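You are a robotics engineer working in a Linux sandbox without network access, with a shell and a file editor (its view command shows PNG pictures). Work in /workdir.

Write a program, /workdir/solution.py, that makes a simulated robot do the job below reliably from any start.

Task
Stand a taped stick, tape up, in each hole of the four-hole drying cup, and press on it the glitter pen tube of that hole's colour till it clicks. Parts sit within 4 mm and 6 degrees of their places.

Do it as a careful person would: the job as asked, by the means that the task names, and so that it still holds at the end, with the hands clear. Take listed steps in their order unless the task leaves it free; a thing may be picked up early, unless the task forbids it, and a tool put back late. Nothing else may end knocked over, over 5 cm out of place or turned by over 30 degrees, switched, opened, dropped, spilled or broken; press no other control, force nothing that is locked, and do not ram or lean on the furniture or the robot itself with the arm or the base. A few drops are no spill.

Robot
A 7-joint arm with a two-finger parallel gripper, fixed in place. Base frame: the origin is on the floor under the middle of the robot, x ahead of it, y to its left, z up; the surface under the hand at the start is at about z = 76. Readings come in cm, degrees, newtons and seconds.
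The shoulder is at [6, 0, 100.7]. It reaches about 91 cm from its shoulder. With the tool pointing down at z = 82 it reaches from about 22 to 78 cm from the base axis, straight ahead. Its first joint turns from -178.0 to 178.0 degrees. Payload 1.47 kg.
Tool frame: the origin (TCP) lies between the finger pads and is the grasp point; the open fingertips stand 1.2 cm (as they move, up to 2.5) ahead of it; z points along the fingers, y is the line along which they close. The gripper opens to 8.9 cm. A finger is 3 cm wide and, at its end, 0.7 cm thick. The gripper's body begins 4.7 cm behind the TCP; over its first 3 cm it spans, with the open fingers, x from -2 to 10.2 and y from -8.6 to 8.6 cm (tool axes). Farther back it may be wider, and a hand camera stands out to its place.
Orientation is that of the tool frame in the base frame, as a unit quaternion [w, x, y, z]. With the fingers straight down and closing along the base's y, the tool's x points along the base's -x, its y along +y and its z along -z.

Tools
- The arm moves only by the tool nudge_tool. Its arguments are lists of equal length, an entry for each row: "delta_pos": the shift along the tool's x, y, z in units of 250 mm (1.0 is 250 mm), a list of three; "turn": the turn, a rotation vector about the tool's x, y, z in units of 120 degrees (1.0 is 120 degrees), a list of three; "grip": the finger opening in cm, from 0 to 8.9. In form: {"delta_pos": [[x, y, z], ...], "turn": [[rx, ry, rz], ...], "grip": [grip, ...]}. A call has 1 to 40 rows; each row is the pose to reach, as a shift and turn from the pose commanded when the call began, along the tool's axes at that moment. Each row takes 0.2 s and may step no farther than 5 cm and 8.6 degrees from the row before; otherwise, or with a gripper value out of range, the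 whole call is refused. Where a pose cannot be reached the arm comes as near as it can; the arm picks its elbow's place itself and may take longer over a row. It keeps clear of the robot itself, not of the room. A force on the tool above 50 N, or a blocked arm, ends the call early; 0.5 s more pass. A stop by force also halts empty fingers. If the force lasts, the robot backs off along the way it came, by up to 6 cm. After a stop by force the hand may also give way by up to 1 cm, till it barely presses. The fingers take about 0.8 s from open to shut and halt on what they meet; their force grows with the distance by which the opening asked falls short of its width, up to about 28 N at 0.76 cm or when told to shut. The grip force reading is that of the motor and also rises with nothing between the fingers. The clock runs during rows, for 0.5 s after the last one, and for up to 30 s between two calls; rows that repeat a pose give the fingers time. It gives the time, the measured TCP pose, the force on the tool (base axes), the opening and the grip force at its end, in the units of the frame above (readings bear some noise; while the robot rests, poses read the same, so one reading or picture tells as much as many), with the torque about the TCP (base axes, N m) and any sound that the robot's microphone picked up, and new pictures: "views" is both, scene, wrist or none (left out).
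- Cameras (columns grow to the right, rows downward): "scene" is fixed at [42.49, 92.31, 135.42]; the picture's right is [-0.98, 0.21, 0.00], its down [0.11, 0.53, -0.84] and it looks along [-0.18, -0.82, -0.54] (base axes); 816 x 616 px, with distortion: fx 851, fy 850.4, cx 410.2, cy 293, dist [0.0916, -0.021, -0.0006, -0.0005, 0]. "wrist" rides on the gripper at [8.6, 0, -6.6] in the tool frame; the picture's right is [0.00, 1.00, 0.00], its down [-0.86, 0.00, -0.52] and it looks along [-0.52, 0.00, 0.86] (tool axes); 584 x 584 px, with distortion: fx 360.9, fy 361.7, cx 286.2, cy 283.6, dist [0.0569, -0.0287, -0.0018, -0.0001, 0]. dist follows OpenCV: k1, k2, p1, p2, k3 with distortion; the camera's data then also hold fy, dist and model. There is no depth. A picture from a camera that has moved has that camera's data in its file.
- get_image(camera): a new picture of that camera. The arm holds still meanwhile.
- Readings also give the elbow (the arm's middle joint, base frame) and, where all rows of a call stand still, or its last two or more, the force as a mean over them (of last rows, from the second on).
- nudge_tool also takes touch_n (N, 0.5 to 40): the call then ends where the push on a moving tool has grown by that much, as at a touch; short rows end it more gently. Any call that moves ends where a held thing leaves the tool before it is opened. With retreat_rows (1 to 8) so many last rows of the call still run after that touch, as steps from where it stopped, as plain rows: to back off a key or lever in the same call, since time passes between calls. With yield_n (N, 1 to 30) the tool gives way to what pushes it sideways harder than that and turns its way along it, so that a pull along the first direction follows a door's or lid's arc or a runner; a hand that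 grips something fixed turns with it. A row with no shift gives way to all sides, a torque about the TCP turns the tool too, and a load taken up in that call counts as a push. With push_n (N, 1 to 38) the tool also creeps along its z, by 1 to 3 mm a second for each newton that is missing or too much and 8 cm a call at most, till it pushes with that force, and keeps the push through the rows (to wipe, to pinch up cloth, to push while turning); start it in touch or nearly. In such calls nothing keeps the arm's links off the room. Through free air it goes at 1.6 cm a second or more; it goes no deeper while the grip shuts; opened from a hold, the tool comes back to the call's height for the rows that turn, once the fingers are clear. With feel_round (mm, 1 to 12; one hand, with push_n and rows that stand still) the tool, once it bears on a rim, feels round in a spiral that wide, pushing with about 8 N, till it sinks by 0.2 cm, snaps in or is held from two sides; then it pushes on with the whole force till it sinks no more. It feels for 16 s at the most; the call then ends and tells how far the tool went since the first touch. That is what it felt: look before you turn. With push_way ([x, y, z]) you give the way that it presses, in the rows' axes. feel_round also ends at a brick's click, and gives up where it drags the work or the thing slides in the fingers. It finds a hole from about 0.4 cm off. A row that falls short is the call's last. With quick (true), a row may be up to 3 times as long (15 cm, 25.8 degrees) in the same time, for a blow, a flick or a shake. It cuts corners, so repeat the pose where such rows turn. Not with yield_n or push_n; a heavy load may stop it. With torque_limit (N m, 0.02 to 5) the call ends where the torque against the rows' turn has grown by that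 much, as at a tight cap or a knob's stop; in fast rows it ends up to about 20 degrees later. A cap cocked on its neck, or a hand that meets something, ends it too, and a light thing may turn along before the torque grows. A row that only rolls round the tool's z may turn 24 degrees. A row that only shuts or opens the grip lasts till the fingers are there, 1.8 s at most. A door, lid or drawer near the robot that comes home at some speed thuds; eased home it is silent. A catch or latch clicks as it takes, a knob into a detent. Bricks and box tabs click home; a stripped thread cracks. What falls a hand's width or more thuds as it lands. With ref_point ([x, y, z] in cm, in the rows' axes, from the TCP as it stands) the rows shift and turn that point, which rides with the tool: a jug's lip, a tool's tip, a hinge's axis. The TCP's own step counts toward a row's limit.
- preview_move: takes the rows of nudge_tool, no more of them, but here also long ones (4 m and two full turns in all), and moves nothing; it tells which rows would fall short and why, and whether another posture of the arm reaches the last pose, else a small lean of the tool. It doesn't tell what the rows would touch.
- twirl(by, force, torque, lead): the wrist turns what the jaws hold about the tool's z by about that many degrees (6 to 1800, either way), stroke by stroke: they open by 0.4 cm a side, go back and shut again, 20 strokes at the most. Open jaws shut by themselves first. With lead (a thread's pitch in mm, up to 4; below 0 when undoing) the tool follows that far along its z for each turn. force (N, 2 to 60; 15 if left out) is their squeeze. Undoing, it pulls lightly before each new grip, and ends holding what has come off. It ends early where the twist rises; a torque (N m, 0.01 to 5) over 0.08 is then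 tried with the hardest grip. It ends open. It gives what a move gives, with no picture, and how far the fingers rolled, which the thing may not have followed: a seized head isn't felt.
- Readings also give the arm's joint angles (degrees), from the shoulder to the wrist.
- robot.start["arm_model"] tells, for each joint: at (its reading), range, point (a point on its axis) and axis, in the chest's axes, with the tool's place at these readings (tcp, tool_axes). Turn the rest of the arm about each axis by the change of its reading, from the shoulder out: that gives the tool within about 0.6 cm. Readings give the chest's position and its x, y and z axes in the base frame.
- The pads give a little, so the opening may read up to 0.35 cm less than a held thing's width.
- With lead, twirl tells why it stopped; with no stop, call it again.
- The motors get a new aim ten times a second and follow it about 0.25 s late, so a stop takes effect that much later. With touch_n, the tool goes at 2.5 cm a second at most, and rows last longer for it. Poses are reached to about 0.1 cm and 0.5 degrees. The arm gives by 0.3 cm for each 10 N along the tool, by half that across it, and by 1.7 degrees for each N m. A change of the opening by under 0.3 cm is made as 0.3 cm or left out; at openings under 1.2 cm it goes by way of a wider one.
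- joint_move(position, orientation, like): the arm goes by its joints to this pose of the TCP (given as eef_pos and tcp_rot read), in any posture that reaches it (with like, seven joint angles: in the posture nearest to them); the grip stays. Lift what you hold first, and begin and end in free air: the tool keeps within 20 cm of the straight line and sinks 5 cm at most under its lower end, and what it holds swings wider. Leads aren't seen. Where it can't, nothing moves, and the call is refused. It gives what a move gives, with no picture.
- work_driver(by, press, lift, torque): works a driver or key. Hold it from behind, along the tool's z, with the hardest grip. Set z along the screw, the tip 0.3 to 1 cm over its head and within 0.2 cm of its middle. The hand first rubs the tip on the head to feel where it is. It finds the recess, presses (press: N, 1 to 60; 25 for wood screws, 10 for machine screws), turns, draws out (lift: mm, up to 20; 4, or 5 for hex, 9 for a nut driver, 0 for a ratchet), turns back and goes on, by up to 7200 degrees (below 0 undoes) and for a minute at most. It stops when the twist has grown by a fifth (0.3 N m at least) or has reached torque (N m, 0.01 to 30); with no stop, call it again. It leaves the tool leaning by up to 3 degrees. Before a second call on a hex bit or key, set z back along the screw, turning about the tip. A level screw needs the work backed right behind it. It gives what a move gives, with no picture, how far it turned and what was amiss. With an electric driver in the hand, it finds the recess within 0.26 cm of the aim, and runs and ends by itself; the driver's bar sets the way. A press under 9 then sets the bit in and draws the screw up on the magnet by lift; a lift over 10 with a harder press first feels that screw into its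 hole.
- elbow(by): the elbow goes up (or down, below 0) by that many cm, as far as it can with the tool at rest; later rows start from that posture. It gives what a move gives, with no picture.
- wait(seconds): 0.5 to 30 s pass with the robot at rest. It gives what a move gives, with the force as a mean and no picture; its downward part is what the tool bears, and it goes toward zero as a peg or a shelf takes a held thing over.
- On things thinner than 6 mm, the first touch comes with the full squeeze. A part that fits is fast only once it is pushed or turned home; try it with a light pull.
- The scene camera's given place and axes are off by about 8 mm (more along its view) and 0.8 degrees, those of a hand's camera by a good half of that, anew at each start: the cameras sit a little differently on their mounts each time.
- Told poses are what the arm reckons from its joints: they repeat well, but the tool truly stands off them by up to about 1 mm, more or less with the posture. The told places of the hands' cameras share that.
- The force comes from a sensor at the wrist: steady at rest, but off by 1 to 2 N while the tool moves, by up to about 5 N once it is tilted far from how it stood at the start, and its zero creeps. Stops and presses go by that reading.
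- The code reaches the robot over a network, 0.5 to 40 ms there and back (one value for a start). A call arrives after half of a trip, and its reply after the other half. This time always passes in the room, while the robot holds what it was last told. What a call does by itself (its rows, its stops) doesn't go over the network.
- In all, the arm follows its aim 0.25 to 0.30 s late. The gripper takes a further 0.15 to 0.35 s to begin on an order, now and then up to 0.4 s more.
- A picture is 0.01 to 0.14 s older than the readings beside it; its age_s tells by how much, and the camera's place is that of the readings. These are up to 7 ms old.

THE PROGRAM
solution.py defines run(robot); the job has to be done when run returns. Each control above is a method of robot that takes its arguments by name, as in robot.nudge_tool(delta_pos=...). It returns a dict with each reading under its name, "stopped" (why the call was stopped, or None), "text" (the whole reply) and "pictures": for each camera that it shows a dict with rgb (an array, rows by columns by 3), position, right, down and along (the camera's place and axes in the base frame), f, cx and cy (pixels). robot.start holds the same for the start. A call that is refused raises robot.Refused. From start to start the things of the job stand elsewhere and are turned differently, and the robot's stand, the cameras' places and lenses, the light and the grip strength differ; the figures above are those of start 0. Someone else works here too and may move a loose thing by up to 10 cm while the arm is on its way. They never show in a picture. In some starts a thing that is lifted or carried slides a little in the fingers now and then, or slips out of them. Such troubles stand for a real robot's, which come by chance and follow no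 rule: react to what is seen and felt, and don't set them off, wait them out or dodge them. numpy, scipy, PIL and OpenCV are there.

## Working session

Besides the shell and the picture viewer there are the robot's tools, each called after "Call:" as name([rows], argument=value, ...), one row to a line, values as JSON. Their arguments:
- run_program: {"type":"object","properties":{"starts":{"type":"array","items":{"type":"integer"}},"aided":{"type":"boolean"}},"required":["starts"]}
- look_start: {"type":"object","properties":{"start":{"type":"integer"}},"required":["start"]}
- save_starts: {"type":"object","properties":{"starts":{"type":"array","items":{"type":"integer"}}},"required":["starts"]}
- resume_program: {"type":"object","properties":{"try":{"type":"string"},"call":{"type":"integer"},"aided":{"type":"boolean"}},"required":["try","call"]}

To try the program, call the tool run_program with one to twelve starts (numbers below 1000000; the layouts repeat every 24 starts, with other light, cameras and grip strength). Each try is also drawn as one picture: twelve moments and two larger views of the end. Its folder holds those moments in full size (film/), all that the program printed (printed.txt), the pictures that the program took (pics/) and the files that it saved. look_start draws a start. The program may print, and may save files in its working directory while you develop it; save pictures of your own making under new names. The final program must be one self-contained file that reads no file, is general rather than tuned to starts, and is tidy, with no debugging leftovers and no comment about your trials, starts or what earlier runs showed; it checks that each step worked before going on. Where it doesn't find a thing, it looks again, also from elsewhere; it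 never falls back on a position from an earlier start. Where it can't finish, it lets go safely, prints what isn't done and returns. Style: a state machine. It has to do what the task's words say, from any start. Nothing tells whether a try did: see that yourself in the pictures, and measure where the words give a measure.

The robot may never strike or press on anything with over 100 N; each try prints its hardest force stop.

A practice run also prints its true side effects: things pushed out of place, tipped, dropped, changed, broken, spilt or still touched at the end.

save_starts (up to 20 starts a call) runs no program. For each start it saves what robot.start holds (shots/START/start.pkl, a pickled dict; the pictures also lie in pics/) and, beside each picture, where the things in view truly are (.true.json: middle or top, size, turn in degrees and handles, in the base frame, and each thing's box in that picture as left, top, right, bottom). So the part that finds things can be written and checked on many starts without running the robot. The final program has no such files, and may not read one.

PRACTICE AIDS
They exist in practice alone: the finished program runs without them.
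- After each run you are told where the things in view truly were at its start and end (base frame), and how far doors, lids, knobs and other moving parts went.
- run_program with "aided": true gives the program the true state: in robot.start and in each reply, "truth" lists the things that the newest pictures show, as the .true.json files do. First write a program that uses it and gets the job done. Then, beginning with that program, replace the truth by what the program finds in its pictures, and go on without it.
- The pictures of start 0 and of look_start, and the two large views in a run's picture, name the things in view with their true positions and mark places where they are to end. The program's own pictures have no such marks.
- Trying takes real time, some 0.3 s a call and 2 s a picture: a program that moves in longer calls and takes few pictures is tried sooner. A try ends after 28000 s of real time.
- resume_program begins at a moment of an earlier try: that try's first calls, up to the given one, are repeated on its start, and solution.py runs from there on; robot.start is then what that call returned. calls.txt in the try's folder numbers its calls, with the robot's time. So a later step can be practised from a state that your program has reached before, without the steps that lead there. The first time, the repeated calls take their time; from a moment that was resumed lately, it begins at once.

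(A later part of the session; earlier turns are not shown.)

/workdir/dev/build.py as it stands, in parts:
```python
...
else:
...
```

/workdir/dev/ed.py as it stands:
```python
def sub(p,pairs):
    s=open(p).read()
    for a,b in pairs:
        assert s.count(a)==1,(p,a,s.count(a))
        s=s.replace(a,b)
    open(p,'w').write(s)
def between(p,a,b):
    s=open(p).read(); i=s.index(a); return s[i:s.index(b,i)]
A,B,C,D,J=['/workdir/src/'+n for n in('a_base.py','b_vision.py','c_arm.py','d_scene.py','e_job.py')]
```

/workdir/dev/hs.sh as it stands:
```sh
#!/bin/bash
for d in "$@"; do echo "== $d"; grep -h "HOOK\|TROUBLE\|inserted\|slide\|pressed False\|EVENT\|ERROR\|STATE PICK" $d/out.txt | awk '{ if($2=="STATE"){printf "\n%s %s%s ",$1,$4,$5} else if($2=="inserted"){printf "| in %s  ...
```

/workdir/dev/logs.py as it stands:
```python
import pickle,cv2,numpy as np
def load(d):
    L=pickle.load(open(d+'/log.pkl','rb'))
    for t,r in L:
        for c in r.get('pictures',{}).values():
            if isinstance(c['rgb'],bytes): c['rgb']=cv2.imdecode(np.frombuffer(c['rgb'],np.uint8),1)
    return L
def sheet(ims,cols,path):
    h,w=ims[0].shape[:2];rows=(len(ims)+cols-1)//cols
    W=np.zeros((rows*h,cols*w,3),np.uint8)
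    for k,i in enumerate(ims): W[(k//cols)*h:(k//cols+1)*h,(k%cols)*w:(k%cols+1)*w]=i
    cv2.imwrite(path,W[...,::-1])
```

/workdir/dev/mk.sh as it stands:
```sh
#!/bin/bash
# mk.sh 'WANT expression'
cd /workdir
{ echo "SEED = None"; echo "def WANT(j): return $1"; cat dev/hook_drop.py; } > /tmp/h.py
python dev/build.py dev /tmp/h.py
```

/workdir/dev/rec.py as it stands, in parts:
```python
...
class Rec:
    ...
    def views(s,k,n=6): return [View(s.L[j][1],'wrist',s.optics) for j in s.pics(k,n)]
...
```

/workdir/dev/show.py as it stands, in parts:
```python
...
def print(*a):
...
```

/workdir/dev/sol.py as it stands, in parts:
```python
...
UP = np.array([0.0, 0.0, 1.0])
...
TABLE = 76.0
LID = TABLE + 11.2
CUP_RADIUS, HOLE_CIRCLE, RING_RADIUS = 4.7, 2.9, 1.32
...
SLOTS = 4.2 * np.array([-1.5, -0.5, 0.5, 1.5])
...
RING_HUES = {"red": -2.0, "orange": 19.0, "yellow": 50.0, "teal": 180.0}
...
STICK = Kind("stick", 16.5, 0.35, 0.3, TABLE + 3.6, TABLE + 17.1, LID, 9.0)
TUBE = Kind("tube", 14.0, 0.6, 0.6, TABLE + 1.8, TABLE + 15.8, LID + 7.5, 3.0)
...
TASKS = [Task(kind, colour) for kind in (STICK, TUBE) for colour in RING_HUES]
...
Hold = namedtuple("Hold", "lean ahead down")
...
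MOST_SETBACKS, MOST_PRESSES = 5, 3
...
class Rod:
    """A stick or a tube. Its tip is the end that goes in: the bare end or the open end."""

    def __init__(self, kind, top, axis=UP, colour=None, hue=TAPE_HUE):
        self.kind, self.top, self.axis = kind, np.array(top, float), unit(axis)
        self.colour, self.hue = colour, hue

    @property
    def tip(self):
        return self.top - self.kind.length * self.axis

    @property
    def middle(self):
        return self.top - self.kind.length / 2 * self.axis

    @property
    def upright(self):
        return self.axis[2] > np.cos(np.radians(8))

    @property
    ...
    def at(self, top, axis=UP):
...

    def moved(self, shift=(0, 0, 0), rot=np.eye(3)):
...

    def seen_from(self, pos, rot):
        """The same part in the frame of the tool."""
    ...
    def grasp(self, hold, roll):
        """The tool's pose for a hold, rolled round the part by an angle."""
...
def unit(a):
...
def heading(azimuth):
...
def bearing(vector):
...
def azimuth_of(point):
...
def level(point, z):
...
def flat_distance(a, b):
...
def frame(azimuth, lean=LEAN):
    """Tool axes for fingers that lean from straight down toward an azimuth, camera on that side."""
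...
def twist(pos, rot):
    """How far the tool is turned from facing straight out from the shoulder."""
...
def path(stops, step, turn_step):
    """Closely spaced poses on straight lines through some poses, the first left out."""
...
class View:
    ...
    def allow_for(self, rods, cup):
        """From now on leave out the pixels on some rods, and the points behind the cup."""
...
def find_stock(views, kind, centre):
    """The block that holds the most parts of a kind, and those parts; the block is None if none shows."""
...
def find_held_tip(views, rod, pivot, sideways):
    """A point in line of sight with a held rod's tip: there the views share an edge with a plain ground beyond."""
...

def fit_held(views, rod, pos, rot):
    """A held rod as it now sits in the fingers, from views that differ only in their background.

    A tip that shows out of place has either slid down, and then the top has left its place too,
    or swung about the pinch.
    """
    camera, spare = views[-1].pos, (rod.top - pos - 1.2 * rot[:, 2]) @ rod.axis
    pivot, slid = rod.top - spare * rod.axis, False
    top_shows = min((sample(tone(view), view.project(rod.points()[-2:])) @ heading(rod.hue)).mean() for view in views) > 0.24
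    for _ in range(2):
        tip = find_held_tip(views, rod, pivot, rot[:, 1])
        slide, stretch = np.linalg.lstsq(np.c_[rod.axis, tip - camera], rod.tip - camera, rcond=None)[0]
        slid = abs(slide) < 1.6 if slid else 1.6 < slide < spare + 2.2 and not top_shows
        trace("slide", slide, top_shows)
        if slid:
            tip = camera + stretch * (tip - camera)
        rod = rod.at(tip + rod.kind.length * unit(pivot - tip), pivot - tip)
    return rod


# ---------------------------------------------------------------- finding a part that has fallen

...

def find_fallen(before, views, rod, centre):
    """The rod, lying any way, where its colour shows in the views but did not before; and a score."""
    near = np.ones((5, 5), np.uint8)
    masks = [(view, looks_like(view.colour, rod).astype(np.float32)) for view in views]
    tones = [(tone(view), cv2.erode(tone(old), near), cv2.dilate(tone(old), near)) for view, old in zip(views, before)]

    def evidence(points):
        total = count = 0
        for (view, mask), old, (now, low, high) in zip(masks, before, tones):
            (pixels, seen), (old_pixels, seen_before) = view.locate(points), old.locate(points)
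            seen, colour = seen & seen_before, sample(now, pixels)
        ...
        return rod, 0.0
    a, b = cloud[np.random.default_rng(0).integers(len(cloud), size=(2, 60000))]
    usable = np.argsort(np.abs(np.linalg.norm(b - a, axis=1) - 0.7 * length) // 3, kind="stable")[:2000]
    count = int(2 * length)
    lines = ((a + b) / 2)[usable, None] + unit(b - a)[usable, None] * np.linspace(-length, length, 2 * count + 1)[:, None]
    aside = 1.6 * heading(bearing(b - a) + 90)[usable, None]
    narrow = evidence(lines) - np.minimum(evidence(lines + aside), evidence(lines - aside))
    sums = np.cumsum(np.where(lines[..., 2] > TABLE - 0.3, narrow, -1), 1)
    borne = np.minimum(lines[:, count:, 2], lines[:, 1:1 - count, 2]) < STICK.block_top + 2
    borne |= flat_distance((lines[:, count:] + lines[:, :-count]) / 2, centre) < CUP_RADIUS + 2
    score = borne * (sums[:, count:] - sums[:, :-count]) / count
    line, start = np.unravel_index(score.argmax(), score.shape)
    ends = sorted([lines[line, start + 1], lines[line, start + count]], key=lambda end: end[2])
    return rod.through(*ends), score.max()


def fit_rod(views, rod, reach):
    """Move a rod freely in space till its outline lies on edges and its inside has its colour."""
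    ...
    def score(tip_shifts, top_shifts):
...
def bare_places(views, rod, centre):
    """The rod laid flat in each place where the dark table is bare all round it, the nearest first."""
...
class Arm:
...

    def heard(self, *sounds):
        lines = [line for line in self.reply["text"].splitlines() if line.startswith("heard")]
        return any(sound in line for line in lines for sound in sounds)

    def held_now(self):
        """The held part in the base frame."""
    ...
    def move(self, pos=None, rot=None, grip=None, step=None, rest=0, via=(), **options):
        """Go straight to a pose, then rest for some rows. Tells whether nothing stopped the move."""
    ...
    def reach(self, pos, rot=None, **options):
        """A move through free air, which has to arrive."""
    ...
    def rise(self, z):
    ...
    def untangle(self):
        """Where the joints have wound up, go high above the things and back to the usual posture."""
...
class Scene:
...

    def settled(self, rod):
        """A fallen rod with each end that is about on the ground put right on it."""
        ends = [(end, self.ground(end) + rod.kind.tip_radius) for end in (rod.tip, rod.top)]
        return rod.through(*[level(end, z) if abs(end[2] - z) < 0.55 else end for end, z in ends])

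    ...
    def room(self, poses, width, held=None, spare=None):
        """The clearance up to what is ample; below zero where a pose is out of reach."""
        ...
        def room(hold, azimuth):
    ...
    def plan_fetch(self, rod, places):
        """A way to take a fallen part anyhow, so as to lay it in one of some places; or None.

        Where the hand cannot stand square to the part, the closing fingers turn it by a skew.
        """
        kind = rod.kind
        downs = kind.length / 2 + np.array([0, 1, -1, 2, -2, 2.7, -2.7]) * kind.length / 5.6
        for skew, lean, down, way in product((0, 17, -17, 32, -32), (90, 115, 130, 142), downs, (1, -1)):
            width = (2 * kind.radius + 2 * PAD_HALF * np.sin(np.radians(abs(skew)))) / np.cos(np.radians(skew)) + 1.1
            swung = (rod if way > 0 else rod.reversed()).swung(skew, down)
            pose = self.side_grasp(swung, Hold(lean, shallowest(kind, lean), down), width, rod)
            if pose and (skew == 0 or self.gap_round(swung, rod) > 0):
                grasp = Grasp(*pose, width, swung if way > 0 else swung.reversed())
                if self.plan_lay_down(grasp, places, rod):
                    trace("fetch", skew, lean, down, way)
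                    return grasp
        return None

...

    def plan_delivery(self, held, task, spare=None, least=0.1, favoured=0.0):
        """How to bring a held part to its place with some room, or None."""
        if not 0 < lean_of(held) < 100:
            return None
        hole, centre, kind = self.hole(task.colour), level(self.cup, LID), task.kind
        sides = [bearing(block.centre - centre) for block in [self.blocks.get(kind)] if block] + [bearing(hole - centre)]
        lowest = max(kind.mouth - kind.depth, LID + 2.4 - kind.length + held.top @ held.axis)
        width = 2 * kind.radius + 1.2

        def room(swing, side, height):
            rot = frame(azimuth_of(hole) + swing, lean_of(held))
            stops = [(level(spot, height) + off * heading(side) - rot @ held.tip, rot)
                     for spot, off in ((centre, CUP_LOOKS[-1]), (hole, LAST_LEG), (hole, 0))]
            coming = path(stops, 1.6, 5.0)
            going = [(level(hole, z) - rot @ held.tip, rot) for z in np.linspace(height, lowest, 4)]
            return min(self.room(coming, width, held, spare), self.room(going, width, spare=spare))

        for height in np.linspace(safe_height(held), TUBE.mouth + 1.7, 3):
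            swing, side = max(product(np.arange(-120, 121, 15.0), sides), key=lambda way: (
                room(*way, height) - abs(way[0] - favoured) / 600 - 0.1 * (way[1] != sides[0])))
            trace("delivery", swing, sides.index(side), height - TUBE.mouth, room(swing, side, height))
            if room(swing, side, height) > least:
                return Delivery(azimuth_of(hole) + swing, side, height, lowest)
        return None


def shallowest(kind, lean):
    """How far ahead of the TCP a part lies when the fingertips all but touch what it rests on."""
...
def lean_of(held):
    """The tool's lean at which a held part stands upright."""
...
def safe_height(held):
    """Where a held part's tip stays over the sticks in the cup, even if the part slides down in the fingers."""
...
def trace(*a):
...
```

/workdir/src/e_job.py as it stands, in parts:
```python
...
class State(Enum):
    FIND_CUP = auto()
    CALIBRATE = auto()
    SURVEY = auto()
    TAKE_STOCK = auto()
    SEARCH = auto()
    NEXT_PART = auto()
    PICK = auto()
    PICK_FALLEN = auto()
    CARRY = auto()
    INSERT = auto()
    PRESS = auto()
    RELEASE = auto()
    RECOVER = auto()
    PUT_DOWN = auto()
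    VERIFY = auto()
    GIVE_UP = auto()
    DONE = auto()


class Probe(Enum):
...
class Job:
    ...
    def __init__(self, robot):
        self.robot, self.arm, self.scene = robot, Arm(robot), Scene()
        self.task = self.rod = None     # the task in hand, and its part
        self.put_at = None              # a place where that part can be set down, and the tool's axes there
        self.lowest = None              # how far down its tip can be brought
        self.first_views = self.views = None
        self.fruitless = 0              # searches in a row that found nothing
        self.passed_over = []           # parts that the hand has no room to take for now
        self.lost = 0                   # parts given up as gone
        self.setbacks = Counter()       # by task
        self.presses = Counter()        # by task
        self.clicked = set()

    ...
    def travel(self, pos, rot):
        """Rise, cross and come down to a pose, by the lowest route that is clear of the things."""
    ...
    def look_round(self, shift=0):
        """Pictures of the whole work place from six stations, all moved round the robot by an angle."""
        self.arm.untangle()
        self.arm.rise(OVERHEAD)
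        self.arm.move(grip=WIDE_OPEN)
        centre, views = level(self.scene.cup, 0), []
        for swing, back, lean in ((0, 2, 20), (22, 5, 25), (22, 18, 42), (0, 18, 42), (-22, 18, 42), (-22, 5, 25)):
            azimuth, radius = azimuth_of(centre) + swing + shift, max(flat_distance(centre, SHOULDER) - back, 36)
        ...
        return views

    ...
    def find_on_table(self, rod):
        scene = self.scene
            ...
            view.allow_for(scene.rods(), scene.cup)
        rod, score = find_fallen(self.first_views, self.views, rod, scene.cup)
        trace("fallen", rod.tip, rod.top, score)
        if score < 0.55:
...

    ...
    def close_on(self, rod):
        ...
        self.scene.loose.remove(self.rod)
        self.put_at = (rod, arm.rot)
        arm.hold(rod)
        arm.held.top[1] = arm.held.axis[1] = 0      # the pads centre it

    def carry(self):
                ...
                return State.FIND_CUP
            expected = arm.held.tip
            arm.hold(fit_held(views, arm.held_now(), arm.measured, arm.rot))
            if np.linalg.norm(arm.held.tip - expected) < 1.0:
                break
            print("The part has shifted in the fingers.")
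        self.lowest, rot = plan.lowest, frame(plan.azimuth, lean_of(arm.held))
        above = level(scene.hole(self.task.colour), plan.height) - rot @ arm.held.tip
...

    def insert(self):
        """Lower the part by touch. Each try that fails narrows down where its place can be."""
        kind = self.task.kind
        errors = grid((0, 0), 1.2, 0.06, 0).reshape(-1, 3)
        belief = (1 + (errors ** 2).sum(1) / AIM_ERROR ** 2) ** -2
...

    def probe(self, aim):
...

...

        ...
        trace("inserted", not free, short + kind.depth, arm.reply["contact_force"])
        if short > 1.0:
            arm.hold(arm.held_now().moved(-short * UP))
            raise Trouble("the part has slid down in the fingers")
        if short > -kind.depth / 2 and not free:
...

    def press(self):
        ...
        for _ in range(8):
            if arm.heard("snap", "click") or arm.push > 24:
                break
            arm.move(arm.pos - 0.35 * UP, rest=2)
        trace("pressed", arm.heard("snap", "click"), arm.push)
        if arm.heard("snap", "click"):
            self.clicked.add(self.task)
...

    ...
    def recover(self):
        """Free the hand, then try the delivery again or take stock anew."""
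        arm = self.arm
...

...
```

```bash
cd /workdir && python - <<'E'
import sys; sys.path.insert(0,'dev')
from ed import *
sub(B,[(between(B,'def fit_held(views','# ---------------------------------------------------------------- finding a part that has fallen'),
'''def fit_held(views, rod, pos, rot):
    """A held rod, swung about the pinch till its tip is where it shows. The views differ only in their background."""
    pivot = rod.top - max((rod.top - pos - 1.2 * rot[:, 2]) @ rod.axis, 0.5) * rod.axis
    for _ in range(2):
        tip = find_held_tip(views, rod, pivot, rot[:, 1])
        rod = rod.at(tip + rod.kind.length * unit(pivot - tip), pivot - tip)
    return rod


'''),
('''def find_fallen(before, views, rod, centre):
    """The rod, lying any way, where its colour shows in the views but did not before; and a score."""
''','''def find_fallen(before, views, rod, centre, props):
    """The rod, lying or leaning on a prop, where its colour shows in the views but did not before; and a score."""
'''),
("""    borne = np.minimum(lines[:, count:, 2], lines[:, 1:1 - count, 2]) < STICK.block_top + 2
    borne |= flat_distance((lines[:, count:] + lines[:, :-count]) / 2, centre) < CUP_RADIUS + 2
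""","""    low = np.array([lines[:, count:, 2], lines[:, :-count, 2]]) < STICK.block_top + 2
    middles = (lines[:, count:] + lines[:, :-count]) / 2
    propped = flat_distance(middles[:, :, None], props).min(-1) < 9
    borne = low.all(0) | low.any(0) & propped | (flat_distance(middles, centre) < CUP_RADIUS + 2)
"""),
])
sub(D,[("""    def settled(self, rod):""",'''    def props(self):
        """The places of what a part can lean on: the cup, and the slots of the blocks."""
        slots = [block.centre + slot * heading(block.yaw) for block in self.blocks.values() for slot in SLOTS]
        return np.array([level(self.cup, LID), *slots])

    def settled(self, rod):'''),
("""        Where the hand cannot stand square to the part, the closing fingers turn it by a skew.
""","""        Where the hand cannot stand square to the part, the closing fingers turn it by a skew.
        A leaning hand pinches with a corner of its pads, which lies by an inset nearer to the tip.
"""),
("""        for skew, lean, down, way in product((0, 17, -17, 32, -32), (90, 115, 130, 142), downs, (1, -1)):
""","""        leans = ((90, 0.0), (115, 1.2), (130, 1.5), (142, 1.9))
        for skew, (lean, inset), down, way in product((0, 17, -17, 32, -32), leans, downs, (1, -1)):
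"""),
("Hold(lean, shallowest(kind, lean), down), width, rod)","Hold(lean, shallowest(kind, lean), down - inset), width, rod)"),
("""    def plan_delivery(self, held""",'''    def plan_gauge(self, held, places):
        """The tool's pose that stands a held part on the table in the first of some places that suits, or None."""
        for place, swing in product(places, (0, 45, -45)):
            rot = frame(azimuth_of(place.middle) + swing, lean_of(held))
            pos = level(place.middle, TABLE) - rot @ held.tip
            if self.room([(pos + rise * UP, rot) for rise in range(-1, 20, 4)], 3.0) > 0.5:
                return pos, rot
        return None

    def plan_delivery(self, held'''),
])
sub(J,[("    CARRY = auto()\n","    CARRY = auto()\n    GAUGE = auto()\n"),
("self.views, rod, scene.cup)\n        trace(\"fallen\"","self.views, rod, scene.cup, scene.props())\n        trace(\"fallen\""),
("""        self.first_views = self.views = None
""","""        self.gauged = False             # whether its length under the fingers has just been measured
        self.first_views = self.views = None
"""),
("        self.put_at = (rod, arm.rot)\n","        self.put_at, self.gauged = (rod, arm.rot), False\n"),
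("""            expected = arm.held.tip
            arm.hold(fit_held(views, arm.held_now(), arm.measured, arm.rot))
            if np.linalg.norm(arm.held.tip - expected) < 1.0:
                break
            print("The part has shifted in the fingers.")
""","""            seen = fit_held(views, arm.held_now(), arm.measured, arm.rot)
            shift = np.linalg.norm(seen.tip - arm.held_now().tip)
            if shift > 0.4 and not self.gauged:
                print("The part has shifted in the fingers.")
                return State.GAUGE
            arm.hold(seen)
            if shift < 1.0:
                break
"""),
('''    def insert(self):
        """Lower the part by touch. Each try that fails narrows down where its place can be."""
        kind = self.task.kind
''','''    def gauge(self):
        """Touch the held part's tip on the bare table, for the camera cannot tell a slide from a swing."""
        arm, self.gauged = self.arm, True
        pose = self.scene.plan_gauge(arm.held, bare_places(self.views, arm.held_now(), self.scene.cup))
        if pose:
            pos, rot = pose
            self.travel(pos + 7.5 * UP, rot)
            if not arm.move(pos - UP, step=0.4, touch_n=3):
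                rod = arm.held_now()
                trace("gauged", rod.tip[2] - TABLE, arm.reply["contact_force"])
                arm.hold(rod.moved((TABLE - rod.tip[2]) * UP))
            arm.reach(arm.pos + 4.5 * UP, step=1.0)
        return State.CARRY

    def insert(self):
        """Lower the part by touch. Each try that fails narrows down where its place can be."""
        kind, self.gauged = self.task.kind, False
'''),
("""        if short > 1.0:
            arm.hold(arm.held_now().moved(-short * UP))
            raise""","""        if kind is TUBE and arm.heard_click:
            return Probe.HOME
        if short > 1.0:
            raise"""),
("""            if arm.heard("snap", "click") or arm.push > 24:""","""            if arm.heard_click or arm.push > 24:"""),
("""        trace("pressed", arm.heard("snap", "click"), arm.push)
        if arm.heard("snap", "click"):""","""        trace("pressed", arm.heard_click, arm.push)
        if arm.heard_click:"""),
('''"""Free the hand, then try the delivery again or take stock anew."""''','''"""Free the hand, then measure a held part for another try, or take stock anew."""'''),
("""            arm.untangle()
            arm.rise(arm.pos[2] + max(safe_height(arm.held) - arm.held_now().tip[2], 0))
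            return State.CARRY if self.setbacks[self.task] <= MOST_SETBACKS else State.PUT_DOWN
""","""            arm.rise(arm.pos[2] + TUBE.mouth + 7.5 - arm.held_now().tip[2])
            arm.untangle()
            if self.setbacks[self.task] > MOST_SETBACKS:
                return State.PUT_DOWN
            return State.CARRY if self.gauged else State.GAUGE
"""),
])
sub(C,[('''    def heard(self, *sounds):
        lines = [line for line in self.reply["text"].splitlines() if line.startswith("heard")]
        return any(sound in line for line in lines for sound in sounds)
''','''    @property
    def heard_click(self):
        lines = [line for line in self.reply["text"].splitlines() if line.startswith("heard")]
        return any("snap" in line or "click" in line for line in lines)
''')])
s=open('dev/hs.sh').read().replace('inserted\\|slide\\|','inserted\\|gauged\\| tip \\|').replace('else if($2=="slide"){printf "s%s%s ",$3,($4=="True"?"T":"")}','else if($2=="gauged"){printf "G%s ",$3} else if($2=="tip"){if($1!=p){gsub(/[][]/,""); $0=$0; printf "t%s ",$3}; p=$1}'); open('dev/hs.sh','w').write(s)
E
python dev/build.py dev dev/hook_slide.py; cat > tmp/tg.py <<'E'
import sys; sys.path.insert(0,'dev')
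from rec import *
import time
for d in sorted(glob.glob('runs/019*')+glob.glob('runs/022*')):
    r=Rec(d); V=r.views(r.surveys[0]); sc=Scene(); sc.cup=r.cup; sc.hole_number=dict(zip(RING_HUES,range(4)))
    for kind in (STICK,TUBE):
        b,rods=find_stock(V,kind,r.cup); sc.blocks[kind]=b; sc.loose+=rods
    for v in V: v.allow_for(sc.loose,sc.cup)
    sc.placed=set(TASKS); out=[]
    for kind,hold in ((STICK,Hold(25,0,3)),(TUBE,Hold(25,0,3)),(TUBE,Hold(90,2,1.6))):
        c=level(r.cup,100+kind.length); rod=Rod(kind,c+8.5*heading(bearing(sc.blocks[kind].centre-c))); held=rod.seen_from(*rod.grasp(hold,azimuth_of(c)))
        t0=time.time(); P=bare_places(V,rod,r.cup); p=sc.plan_gauge(held,P)
        if p:
            tip=p[0]+p[1]@held.tip-level(r.cup,76); a=azimuth_of(c)
            out.append('%d (%.0f out, %.0f left) tw %.0f %.1fs'%(len(P),tip@heading(a),tip@heading(a+90),twist(*p),time.time()-t0))
        else: out.append('%d none %.1fs'%(len(P),time.time()-t0))
    print(d[5:],' | '.join(out))
E
python tmp/tg.py
```

```text
019_start38 316 (6 out, 14 left) tw 0 0.8s | 418 (0 out, -9 left) tw 45 0.9s | 418 (7 out, -7 left) tw 46 0.8s
019_start4 678 (-12 out, 9 left) tw 0 0.8s | 816 (-8 out, -6 left) tw 0 0.8s | 816 (-8 out, -6 left) tw 0 0.8s
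019_start40 374 (-0 out, 16 left) tw 0 0.9s | 488 (-7 out, -13 left) tw 0 0.9s | 488 (-1 out, -9 left) tw 0 0.9s
019_start66 296 (3 out, 16 left) tw 0 0.8s | 412 (1 out, -9 left) tw 45 0.8s | 412 (-4 out, -7 left) tw 0 0.9s
019_start67 406 (-5 out, 13 left) tw 0 0.8s | 492 (-8 out, -10 left) tw 0 0.9s | 492 (-2 out, -9 left) tw 0 0.8s
019_start69 576 (-7 out, 13 left) tw 0 0.8s | 680 (2 out, -14 left) tw 0 0.8s | 680 (-9 out, 3 left) tw 0 1.5s
019_start70 588 (-9 out, 13 left) tw 0 0.8s | 730 (-0 out, -9 left) tw 45 0.8s | 730 (-2 out, -8 left) tw 0 0.8s
019_start71 598 (-7 out, 7 left) tw 0 0.8s | 712 (7 out, -14 left) tw 0 0.9s | 712 (-11 out, -7 left) tw 0 1.0s
022_start72 512 (3 out, 16 left) tw 0 0.8s | 668 (2 out, -14 left) tw 0 0.8s | 668 (-12 out, -1 left) tw 0 1.6s
022_start79 318 (-8 out, 14 left) tw 0 0.7s | 388 (-1 out, -9 left) tw 45 0.8s | 388 (-1 out, -9 left) tw 0 0.7s
022_start80 562 (-10 out, 11 left) tw 0 0.7s | 664 (-6 out, -12 left) tw 0 0.8s | 664 (-6 out, -12 left) tw 0 0.8s
022_start81 336 (-3 out, 14 left) tw 0 0.8s | 492 (-6 out, -9 left) tw 0 1.0s | 492 (-2 out, -9 left) tw 0 0.8s
```

Call:
run_program(starts=[72,81,76,79,82], aided=true)

```text
start 72: the program ran to its end; ended at 610 s after 392 calls; force stops 0; side effects: none; picture: runs/023_start72/film.png
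truly, at the start (base frame, cm): four-hole drying cup middle [39.3, 40.4, 81.6], turned -112.0 degrees; taped stick middle [17.6, 50.7, 84.8], turned -46.0 degrees; taped stick middle [20.5, 47.7, 84.8], turned -46.0 degrees; taped stick middle [23.5, 44.7, 84.8], turned -46.0 degrees; taped stick middle [26.4, 41.6, 84.8], turned -46.0 degrees; glitter pen tube middle [50.6, 23.3, 84.8], turned -33.0 degrees; glitter pen tube middle [43.6, 27.8, 84.8], turned -33.0 degrees; glitter pen tube middle [54.2, 21.0, 84.8], turned -33.0 degrees; glitter pen tube middle [47.1, 25.5, 84.8], turned -33.0 degrees; peg block middle [48.9, 24.4, 78.3], turned -33.0 degrees
truly, at the end (base frame, cm): four-hole drying cup middle [39.3, 40.4, 81.6], turned -112.0 degrees; taped stick middle [36.6, 39.2, 86.4], turned -56.0 degrees; taped stick middle [40.4, 37.7, 86.4], turned -71.0 degrees; taped stick middle [38.1, 43.1, 86.4], turned -53.0 degrees; taped stick middle [41.9, 41.5, 86.4], turned -57.0 degrees; glitter pen tube middle [41.9, 41.5, 98.7], turned 97.0 degrees; glitter pen tube middle [40.4, 37.8, 98.7], turned -24.0 degrees; glitter pen tube middle [36.5, 39.2, 98.7], turned -5.0 degrees; glitter pen tube middle [38.1, 43.1, 98.7], turned 51.0 degrees; stick block middle [22.0, 46.2, 77.8], turned -46.0 degrees; peg block middle [48.8, 24.4, 78.3], turned -33.0 degrees
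truly, parts that move: scale tare button slides from 0 (shut) to 2 (open) mm: -0 at the start, -0 to -0 on the way, -0 at the end
The part has shifted in the fingers.
The part has shifted in the fingers.
INSERT: the part has slid down in the fingers
The part has shifted in the fingers.
INSERT: the part did not go in
The part has shifted in the fingers.
The part has shifted in the fingers.
All four sticks stand in the cup, each with its tube on.

start 81: the program ran to its end; ended at 688 s after 423 calls; force stops 0; side effects: none; picture: runs/023_start81/film.png
truly, at the start (base frame, cm): four-hole drying cup middle [50.5, 49.4, 81.6], turned -157.0 degrees; taped stick middle [27.5, 54.4, 84.8], turned -46.0 degrees; taped stick middle [30.5, 51.4, 84.8], turned -46.0 degrees; taped stick middle [33.4, 48.3, 84.8], turned -46.0 degrees; taped stick middle [36.3, 45.3, 84.8], turned -46.0 degrees; glitter pen tube middle [67.7, 29.9, 84.8], turned -24.0 degrees; glitter pen tube middle [60.0, 33.3, 84.8], turned -24.0 degrees; glitter pen tube middle [71.6, 28.2, 84.8], turned -24.0 degrees; glitter pen tube middle [63.9, 31.6, 84.8], turned -24.0 degrees; stick block middle [31.9, 49.8, 77.8], turned -46.0 degrees
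truly, at the end (base frame, cm): four-hole drying cup middle [50.5, 49.4, 81.6], turned -157.0 degrees; taped stick middle [49.5, 46.8, 86.4], turned -67.0 degrees; taped stick middle [47.8, 50.5, 86.4], turned -57.0 degrees; taped stick middle [53.2, 48.4, 86.4], turned -96.0 degrees; taped stick middle [51.6, 52.1, 86.4], turned -58.0 degrees; glitter pen tube middle [53.2, 48.4, 98.7], turned 41.0 degrees; glitter pen tube middle [47.9, 39.2, 83.0], turned -25.0 degrees; glitter pen tube middle [47.8, 50.5, 98.7], turned 49.0 degrees; glitter pen tube middle [51.6, 52.1, 98.7], turned 72.0 degrees; stick block middle [31.9, 49.9, 77.8], turned -46.0 degrees
truly, parts that move: scale tare button slides from 0 (shut) to 2 (open) mm: -0 at the start, -0 to -0 on the way, -0 at the end
The part has shifted in the fingers.
The part has shifted in the fingers.
The part has shifted in the fingers.
INSERT: the part did not go in
The part has shifted in the fingers.
INSERT: the part has slid down in the fingers
INSERT: the part has slid down in the fingers
GAUGE: the part slipped out of the fingers
Not done: tube of the orange hole

start 76: the program ran to its end; ended at 555 s after 349 calls; force stops 0; side effects: none; picture: runs/023_start76/film.png
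truly, at the start (base frame, cm): four-hole drying cup middle [58.0, 39.8, 81.6], turned 106.0 degrees; taped stick middle [36.5, 51.2, 84.8], turned -24.0 degrees; taped stick middle [40.4, 49.5, 84.8], turned -24.0 degrees; taped stick middle [44.2, 47.8, 84.8], turned -24.0 degrees; taped stick middle [48.1, 46.1, 84.8], turned -24.0 degrees; glitter pen tube middle [64.9, 17.4, 84.8], turned -65.0 degrees; glitter pen tube middle [61.3, 25.0, 84.8], turned -65.0 degrees; glitter pen tube middle [66.7, 13.6, 84.8], turned -65.0 degrees; glitter pen tube middle [63.1, 21.2, 84.8], turned -65.0 degrees; peg block middle [64.0, 19.3, 78.3], turned -65.0 degrees
truly, at the end (base frame, cm): four-hole drying cup middle [58.0, 39.8, 81.6], turned 106.0 degrees; taped stick middle [56.5, 37.3, 86.4], turned -44.0 degrees; taped stick middle [55.4, 41.2, 86.4], turned -68.0 degrees; taped stick middle [60.5, 38.4, 86.4], turned -85.0 degrees; glitter pen tube middle [56.6, 37.3, 98.7], turned -44.0 degrees; glitter pen tube middle [55.4, 41.2, 98.7], turned -49.0 degrees; glitter pen tube middle [59.3, 42.3, 98.7], turned -113.0 degrees; glitter pen tube middle [60.5, 38.4, 98.7], turned 71.0 degrees; stick block middle [42.3, 48.6, 77.8], turned -23.0 degrees
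truly, parts that move: scale tare button slides from 0 (shut) to 2 (open) mm: -0 at the start, -0 to -0 on the way, -0 at the end
The part has shifted in the fingers.
The part has shifted in the fingers.
INSERT: the part has slid down in the fingers
The part has shifted in the fingers.
The part has shifted in the fingers.
All four sticks stand in the cup, each with its tube on.

start 79: the program ran to its end; ended at 766 s after 479 calls; force stops 0; side effects: none; picture: runs/023_start79/film.png
truly, at the start (base frame, cm): four-hole drying cup middle [45.7, 35.5, 81.6], turned 71.0 degrees; taped stick middle [30.6, 52.6, 84.8], turned -46.0 degrees; taped stick middle [33.6, 49.6, 84.8], turned -46.0 degrees; taped stick middle [36.5, 46.6, 84.8], turned -46.0 degrees; taped stick middle [39.5, 43.6, 84.8], turned -46.0 degrees; glitter pen tube middle [64.5, 17.7, 84.8], turned -32.0 degrees; glitter pen tube middle [57.4, 22.2, 84.8], turned -32.0 degrees; glitter pen tube middle [68.1, 15.4, 84.8], turned -32.0 degrees; glitter pen tube middle [61.0, 19.9, 84.8], turned -32.0 degrees; peg block middle [62.8, 18.8, 78.3], turned -32.0 degrees
truly, at the end (base frame, cm): four-hole drying cup middle [45.7, 35.5, 81.6], turned 71.0 degrees; taped stick middle [43.0, 34.2, 86.4], turned -78.0 degrees; taped stick middle [44.3, 38.0, 86.4], turned -92.0 degrees; taped stick middle [46.9, 32.8, 86.4], turned -79.0 degrees; taped stick middle [48.2, 36.7, 86.4], turned -68.0 degrees; glitter pen tube middle [43.0, 34.2, 98.7], turned 3.0 degrees; glitter pen tube middle [44.3, 38.0, 98.7], turned 25.0 degrees; glitter pen tube middle [48.2, 36.7, 98.7], turned -80.0 degrees; glitter pen tube middle [46.9, 32.8, 98.7], turned 60.0 degrees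; stick block middle [35.0, 48.1, 77.8], turned -45.0 degrees
truly, parts that move: scale tare button slides from 0 (shut) to 2 (open) mm: -0 at the start, -0 to -0 on the way, -0 at the end
The part has shifted in the fingers.
CARRY: the part slipped out of the fingers
The part has shifted in the fingers.
The part has shifted in the fingers.
GAUGE: the part slipped out of the fingers
INSERT: the part did not go in
INSERT: the part did not go in
CARRY: the part slipped out of the fingers
All four sticks stand in the cup, each with its tube on.

start 82: the program ran to its end; ended at 617 s after 392 calls; force stops 0; side effects: none; picture: runs/023_start82/film.png
truly, at the start (base frame, cm): four-hole drying cup middle [37.6, 37.8, 81.6], turned -81.0 degrees; taped stick middle [35.6, 57.7, 84.8], turned -48.0 degrees; taped stick middle [38.4, 54.6, 84.8], turned -48.0 degrees; taped stick middle [41.2, 51.5, 84.8], turned -48.0 degrees; taped stick middle [44.1, 48.4, 84.8], turned -48.0 degrees; glitter pen tube middle [56.3, 24.2, 84.8], turned -62.0 degrees; glitter pen tube middle [52.4, 31.6, 84.8], turned -62.0 degrees; glitter pen tube middle [58.3, 20.5, 84.8], turned -62.0 degrees; glitter pen tube middle [54.3, 27.9, 84.8], turned -62.0 degrees; peg block middle [55.3, 26.1, 78.3], turned -62.0 degrees
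truly, at the end (base frame, cm): four-hole drying cup middle [37.6, 37.8, 81.6], turned -81.0 degrees; taped stick middle [35.8, 35.4, 86.4], turned -58.0 degrees; taped stick middle [35.1, 39.4, 86.4], turned -68.0 degrees; taped stick middle [39.9, 36.1, 86.4], turned -72.0 degrees; taped stick middle [39.2, 40.1, 86.4], turned -63.0 degrees; glitter pen tube middle [39.2, 40.1, 98.7], turned -127.0 degrees; glitter pen tube middle [39.9, 36.1, 98.7], turned -5.0 degrees; glitter pen tube middle [35.8, 35.4, 98.7], turned -47.0 degrees; glitter pen tube middle [35.1, 39.4, 98.7], turned -127.0 degrees; stick block middle [39.9, 53.0, 77.8], turned -48.0 degrees
truly, parts that move: scale tare button slides from 0 (shut) to 2 (open) mm: -0 at the start, -0 to -0 on the way, -0 at the end
The part has shifted in the fingers.
The part has shifted in the fingers.
The part has shifted in the fingers.
The part has shifted in the fingers.
The part has shifted in the fingers.
INSERT: the part did not go in
The part has shifted in the fingers.
All four sticks stand in the cup, each with its tube on.
```

```bash
cd /workdir && dev/hs.sh runs/023_* | sed 's/STATE//; s/TROUBLE the part//g' | cut -c1-220
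```

```text
== runs/023_start72

33 ('stick','teal')  HOOK both 4.30 8.86 3.13; t1.34 G4.25 t2.38 t-0.02 | in T -0.03 
77 ('stick','yellow')  HOOK late 3.02 0 3.10; t-0.06 | in T 3.01 
107 ('stick','orange')  HOOK both 4.18 9.37 3.03; t1.46 G3.95 t2.66 t-0.02 | in T -0.01 
151 ('stick','red')  HOOK early 1.82 0 2.99; t-0.3 | in T 10.77   has slid down in the fingers; G1.76 t0.42 | in T 0.00 
195 ('tube','yellow')  HOOK both 3.65 6.53 2.18; t0.74 G3.71 t1.7 t-0.06 | in T 0.02 
244 ('tube','teal')  HOOK late 3.11 0 3.08; t-0.02 | in T 3.23   did not go in; G3.11 t0.14 | in T 0.13 
295 ('tube','red')  HOOK early 3.29 0 3.13; t-0.58 G3.33 t0.14 | in T 0.12 
339 ('tube','orange')  HOOK both 3.68 -5.38 3.02; t-1.7 G3.66 t-1.22 t0.06 | in T 0.16 

== runs/023_start76

31 ('stick','red')  HOOK early 1.15 0 3.03; t-0.18 | in T 1.14 
60 ('stick','yellow')  HOOK swing 0 -3.03 3.05; t-0.54 G0.00 t-0.58 | in T -0.03 
99 ('stick','orange')  HOOK late 1.48 0 2.98; t0.06 | in T 1.51 
129 ('stick','teal')  HOOK early 1.42 0 3.04; t-0.26 | in T 1.48 
158 ('tube','red')  HOOK swing 0 3.15 3.07; t0.54 G0.16 t0.58 | in T 0.06 
202 ('tube','yellow')  HOOK early 1.75 0 2.22; t-0.18 | in T 4.78   has slid down in the fingers; G1.83 t0.46 | in T 0.09 
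252 ('tube','orange')  HOOK swing 0 9.95 3.06; t1.58 G-0.01 t1.74 t-0.02 | in T 0.01 
301 ('tube','teal')  HOOK early 1.62 0 3.06; t-0.38 G1.66 t-0.02 | in T 0.11 

== runs/023_start79

33 ('stick','red')  HOOK late 4.36 0 3.08; t-0.06 | in T 4.35 
63 ('stick','yellow')  HOOK late 2.55 0 3.04; t-0.1 | in T 2.55 
93 ('stick','orange')  HOOK late 1.09 0 2.99; t-0.02 | in T 1.09 
123 ('stick','teal')  HOOK early 4.18 0 3.08; t-0.7 G4.30  EVENT stopped in row 5: the held thing left the;   slipped out of the fingers; 
168 ('stick','teal') t-0.38 | in T -0.05 
208 ('tube','red')  HOOK both 3.44 6.50 3.06; t0.58 G3.44 t1.46 t-0.06 | in T 0.02 
257 ('tube','orange')  HOOK early 4.11 0 3.01; t-0.58  EVENT stopped in row 7: the held thing left the;   slipped out of the fingers; 
299 ('tube','orange') t-0.06 | in T 0.11 
332 ('tube','yellow')  HOOK late 3.80 0 3.11; t0.06 | in T 3.90   did not go in; G3.83 t0.1 | in T 0.12 
384 ('tube','teal')  HOOK late 2.56 0 3.04; t0.1 | in T 2.63   did not go in; G2.54  EVENT stopped in row 2: the held thing left the;   slipped out of the fingers; 
441 ('tube','teal') t0.02 | in T 0.12 

== runs/023_start81

30 ('stick','yellow')  HOOK early 2.44 0 3.10; t-0.58 G2.47 t-0.06 | in T 0.01 
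68 ('stick','teal')  HOOK early 3.93 0 3.13; t-0.94 G3.99 t-0.06 | in T 0.01 
106 ('stick','red')  HOOK early 4.98 0 3.00; t-1.02 G5.07 t0.02 | in T 0.01 
144 ('stick','orange')  HOOK late 3.63 0 3.04; t-0.1 | in T 3.62 
174 ('tube','yellow')  HOOK late 2.54 0 2.17; t0.02 | in T 2.64   did not go in; G2.53 t-0.06 | in T 0.12 
227 ('tube','red')  HOOK swing 0 -7.86 2.14; t-1.42 G0.04 t-1.46 t0.06 | in T 0.00 
279 ('tube','teal')  HOOK early 1.96 0 3.05; t-0.3 | in T 4.96   has slid down in the fingers; G1.95 t0.42 | in T 0.10 
328 ('tube','orange')  HOOK late 4.67 0 3.14; t0.02 | in T 4.74   has slid down in the fingers; G4.65  EVENT stopped in row 5: the held thing left the;   slipped out of the fingers; 

== runs/023_start82

33 ('stick','teal')  HOOK swing 0 -8.04 3.09; t-1.78 G-0.07 t-1.74 t0.02 | in T -0.02 
77 ('stick','orange')  HOOK early 4.52 0 3.09; t-0.86 G4.56 t-0.02 | in T -0.00 
116 ('stick','yellow')  HOOK late 1.60 0 3.04; t-0.14 | in T 1.60 
147 ('stick','red')  HOOK swing 0 -5.14 3.02; t-1.14 G-0.12 t-1.14 t-0.02 | in T -0.04 
191 ('tube','teal')  HOOK swing 0 3.24 2.12; t0.7 G0.06 t0.7 | in T 0.07 
238 ('tube','yellow')  HOOK swing 0 -8.64 3.05; t-1.58 G0.02 t-1.5 t-0.06 | in T 0.02 
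288 ('tube','orange')  HOOK late 3.06 0 3.07; t-0.06 | in T 3.15   did not go in; G3.06 t0.18 | in T 0.09 
341 ('tube','red')  HOOK early 4.57 0 3.07; t-0.7 G4.57 t0.02 | in T 0.10 
```

```bash
cd /workdir && python - <<'E'
import pickle,numpy as np
np.set_printoptions(precision=2,suppress=True,linewidth=200)
for d in ('023_start79','023_start81'):
    L=pickle.load(open(f'runs/{d}/log.pkl','rb'))
    for k,(n,r) in enumerate(L):
        if 'left the tool' in (r.get('stopped') or ''):
            print(d,k)
            for j in range(k-4,k+2):
                q=L[j][1]; print('  ',j,L[j][0][:5],q['clock'],q['eef_pos'],q['contact_force'],q['width'],q['grasp_force'],q['_kw'].get('touch_n'),(q['stopped'] or '')[:60],[l for l in q['text'].split('\n') if l.startswith('heard')])
E
N=70 python dev/show.py runs/023_start81 | tail -14 | cut -c1-170
```

```text
023_start79 145
   141 nudge 223.1 [30.56, 40.49, 113.54] [0.5, 0.9, 0.2] 0.68 27.5 None  []
   142 nudge 225.1 [30.56, 40.43, 96.9] [0.1, 0.9, 0.1] 0.68 27.5 None  []
   143 nudge 227.7 [30.6, 40.51, 93.72] [0.2, 1.0, 0.8] 0.68 28.1 3 stopped in row 11: the force on the tool changed by as much  []
   144 nudge 229.2 [30.57, 40.49, 98.25] [0.1, 0.7, 0.0] 0.68 28.5 None  []
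   145 nudge 231.0 [30.6, 40.41, 107.92] [0.5, 0.8, -0.3] 0.0 22.3 None stopped in row 5: the held thing left the tool; the commande []
   146 nudge 232.1 [30.59, 40.41, 112.97] [0.0, 1.0, 0.1] 0.0 23.1 None  []
023_start79 276
   272 nudge 455.1 [54.2, 26.93, 111.13] [-0.1, 0.6, 0.2] 1.21 27.8 None  []
   273 nudge 456.1 [51.62, 29.4, 111.09] [-0.1, 0.8, 0.1] 1.21 27.9 None  []
   274 nudge 457.3 [51.66, 29.38, 111.1] [0.1, 0.7, 0.2] 1.21 27.8 None  []
   275 nudge 460.3 [50.67, 27.82, 111.19] [0.0, 0.9, 0.4] 1.21 27.9 None  []
   276 nudge 462.2 [50.65, 27.84, 94.8] [-0.2, 0.8, 0.7] 0.0 22.5 None stopped in row 7: the held thing left the tool; the commande ['heard: thud']
   277 nudge 464.3 [50.66, 27.78, 112.95] [-0.4, 0.7, 0.0] 0.0 22.9 None  []
023_start79 418
   414 nudge 669.2 [38.04, 30.35, 94.02] [-0.1, 0.8, 0.0] 1.21 28.2 None  []
   415 nudge 671.8 [38.09, 30.38, 111.74] [0.2, 1.0, 0.3] 1.21 28.5 None  []
   416 nudge 672.8 [34.91, 30.09, 111.66] [-0.1, 0.8, 0.3] 1.21 27.8 None  []
   417 nudge 673.9 [34.95, 30.09, 111.67] [-0.1, 1.0, 0.3] 1.21 27.8 None  []
   418 nudge 675.2 [38.03, 31.65, 111.74] [-0.1, 0.9, 0.2] 0.0 23.2 None stopped in row 2: the held thing left the tool; the commande ['heard: thud']
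   419 nudge 676.0 [38.01, 31.62, 112.93] [-0.3, 0.9, -0.1] 0.0 22.3 None  []
023_start81 356
   352 nudge 558.1 [49.3, 46.75, 113.11] [0.3, -0.2, 0.6] 1.22 27.8 None  []
   353 nudge 560.4 [47.92, 39.38, 113.17] [0.0, 0.0, 0.4] 1.22 27.8 None  []
   354 nudge 562.5 [47.9, 39.42, 94.5] [0.0, 0.0, 0.5] 1.22 28.2 None  []
   355 nudge 565.0 [47.99, 39.44, 91.65] [0.2, 0.0, 1.5] 1.22 27.9 3 stopped in row 10: the force on the tool changed by as much  []
   356 nudge 566.3 [47.97, 39.43, 95.92] [0.0, 0.0, 0.3] 0.0 22.2 None stopped in row 5: the held thing left the tool; the commande []
   357 nudge 568.5 [47.92, 39.42, 113.0] [0.1, 0.0, 0.4] 0.0 22.3 None  []
== runs/023_start81
199 probe [0. 0. 0.] Probe.RIM [0.1, -0.3, 0.4]
199 ! the part did not go in ('tube', 'yellow')
301 ! the part has slid down in the fingers ('tube', 'teal')
351 ! the part has slid down in the fingers ('tube', 'orange')
356 EVENT stopped in row 5: the held thing left the tool; the commanded pose is now the measured one [] [47.97, 39.43, 95.92]
356 ! the part slipped out of the fingers ('tube', 'orange')
417 STATE VERIFY None
423 END clock 688.00 cpu 33.39
Not done: tube of the orange hole
   tubes at end z: [83.0, 98.7, 98.7, 98.7]
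```

```bash
cd /workdir && python - <<'E'
import sys; sys.path.insert(0,'dev')
from ed import *
sub(B,[("""    propped = flat_distance(middles[:, :, None], props).min(-1) < 9
    borne = low.all(0) | low.any(0) & propped | (flat_distance(middles, centre) < CUP_RADIUS + 2)
""","""    steady = (flat_distance(middles[:, :, None], props).min(-1) < 9) | (flat_distance(middles, lines[:, count:]) < 1)
    borne = low.all(0) | low.any(0) & steady | (flat_distance(middles, centre) < CUP_RADIUS + 2)
"""),
("The rod, lying or leaning on a prop, where its colour shows in the views but did not before; and a score.",
 "The rod, lying, standing or leaning on a prop, where its colour shows anew in the views; and a score.")])
E
python dev/build.py none; cat > tmp/t81.py <<'E'
import sys; sys.path.insert(0,'dev')
from rec import *
r=Rec('runs/023_start81'); sc=Scene(); sc.cup=r.cup; sc.hole_number=dict(zip(RING_HUES,range(4)))
B=r.views(r.surveys[0])
for kind in (STICK,TUBE):
    b,rods=find_stock(B,kind,r.cup); sc.blocks[kind]=b; sc.loose+=rods
for v in B: v.allow_for(sc.loose,sc.cup)
sc.loose=[]
for k in r.surveys[1:]:
    V=r.views(k)
    for v in V: v.allow_for([Rod(TUBE,[*c,105.7]) for c in ((53.2,48.4),(47.8,50.5),(51.6,52.1))],sc.cup)
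    f,s=find_fallen(B,V,Rod(TUBE,[0,0,0],UP,'orange',20),r.cup,sc.props()); g,s2=fit_rod(V,f,1.); print(k,f.tip,f.top,s,g.tip,g.top,s2)
E
python tmp/t81.py; dev/mk.sh 'len(j.scene.placed) in (1, 6)'
```

```text
370 [30.63 88.82 76.37] [27.37 75.28 77.78] 0.5029426825511566 [30.8  88.56 75.95] [25.75 75.6  77.55] 0.19279504858929178
389 [48.17 39.07 75.88] [46.93 38.45 89.81] 0.5710989134474879 [47.86 39.19 76.36] [47.83 39.2  90.36] 0.5526331851356908
411 [48.1  38.65 76.77] [47.58 39.68 90.72] 0.941789655613424 [47.89 39.18 76.18] [47.84 39.2  90.18] 0.5179869944736342
```

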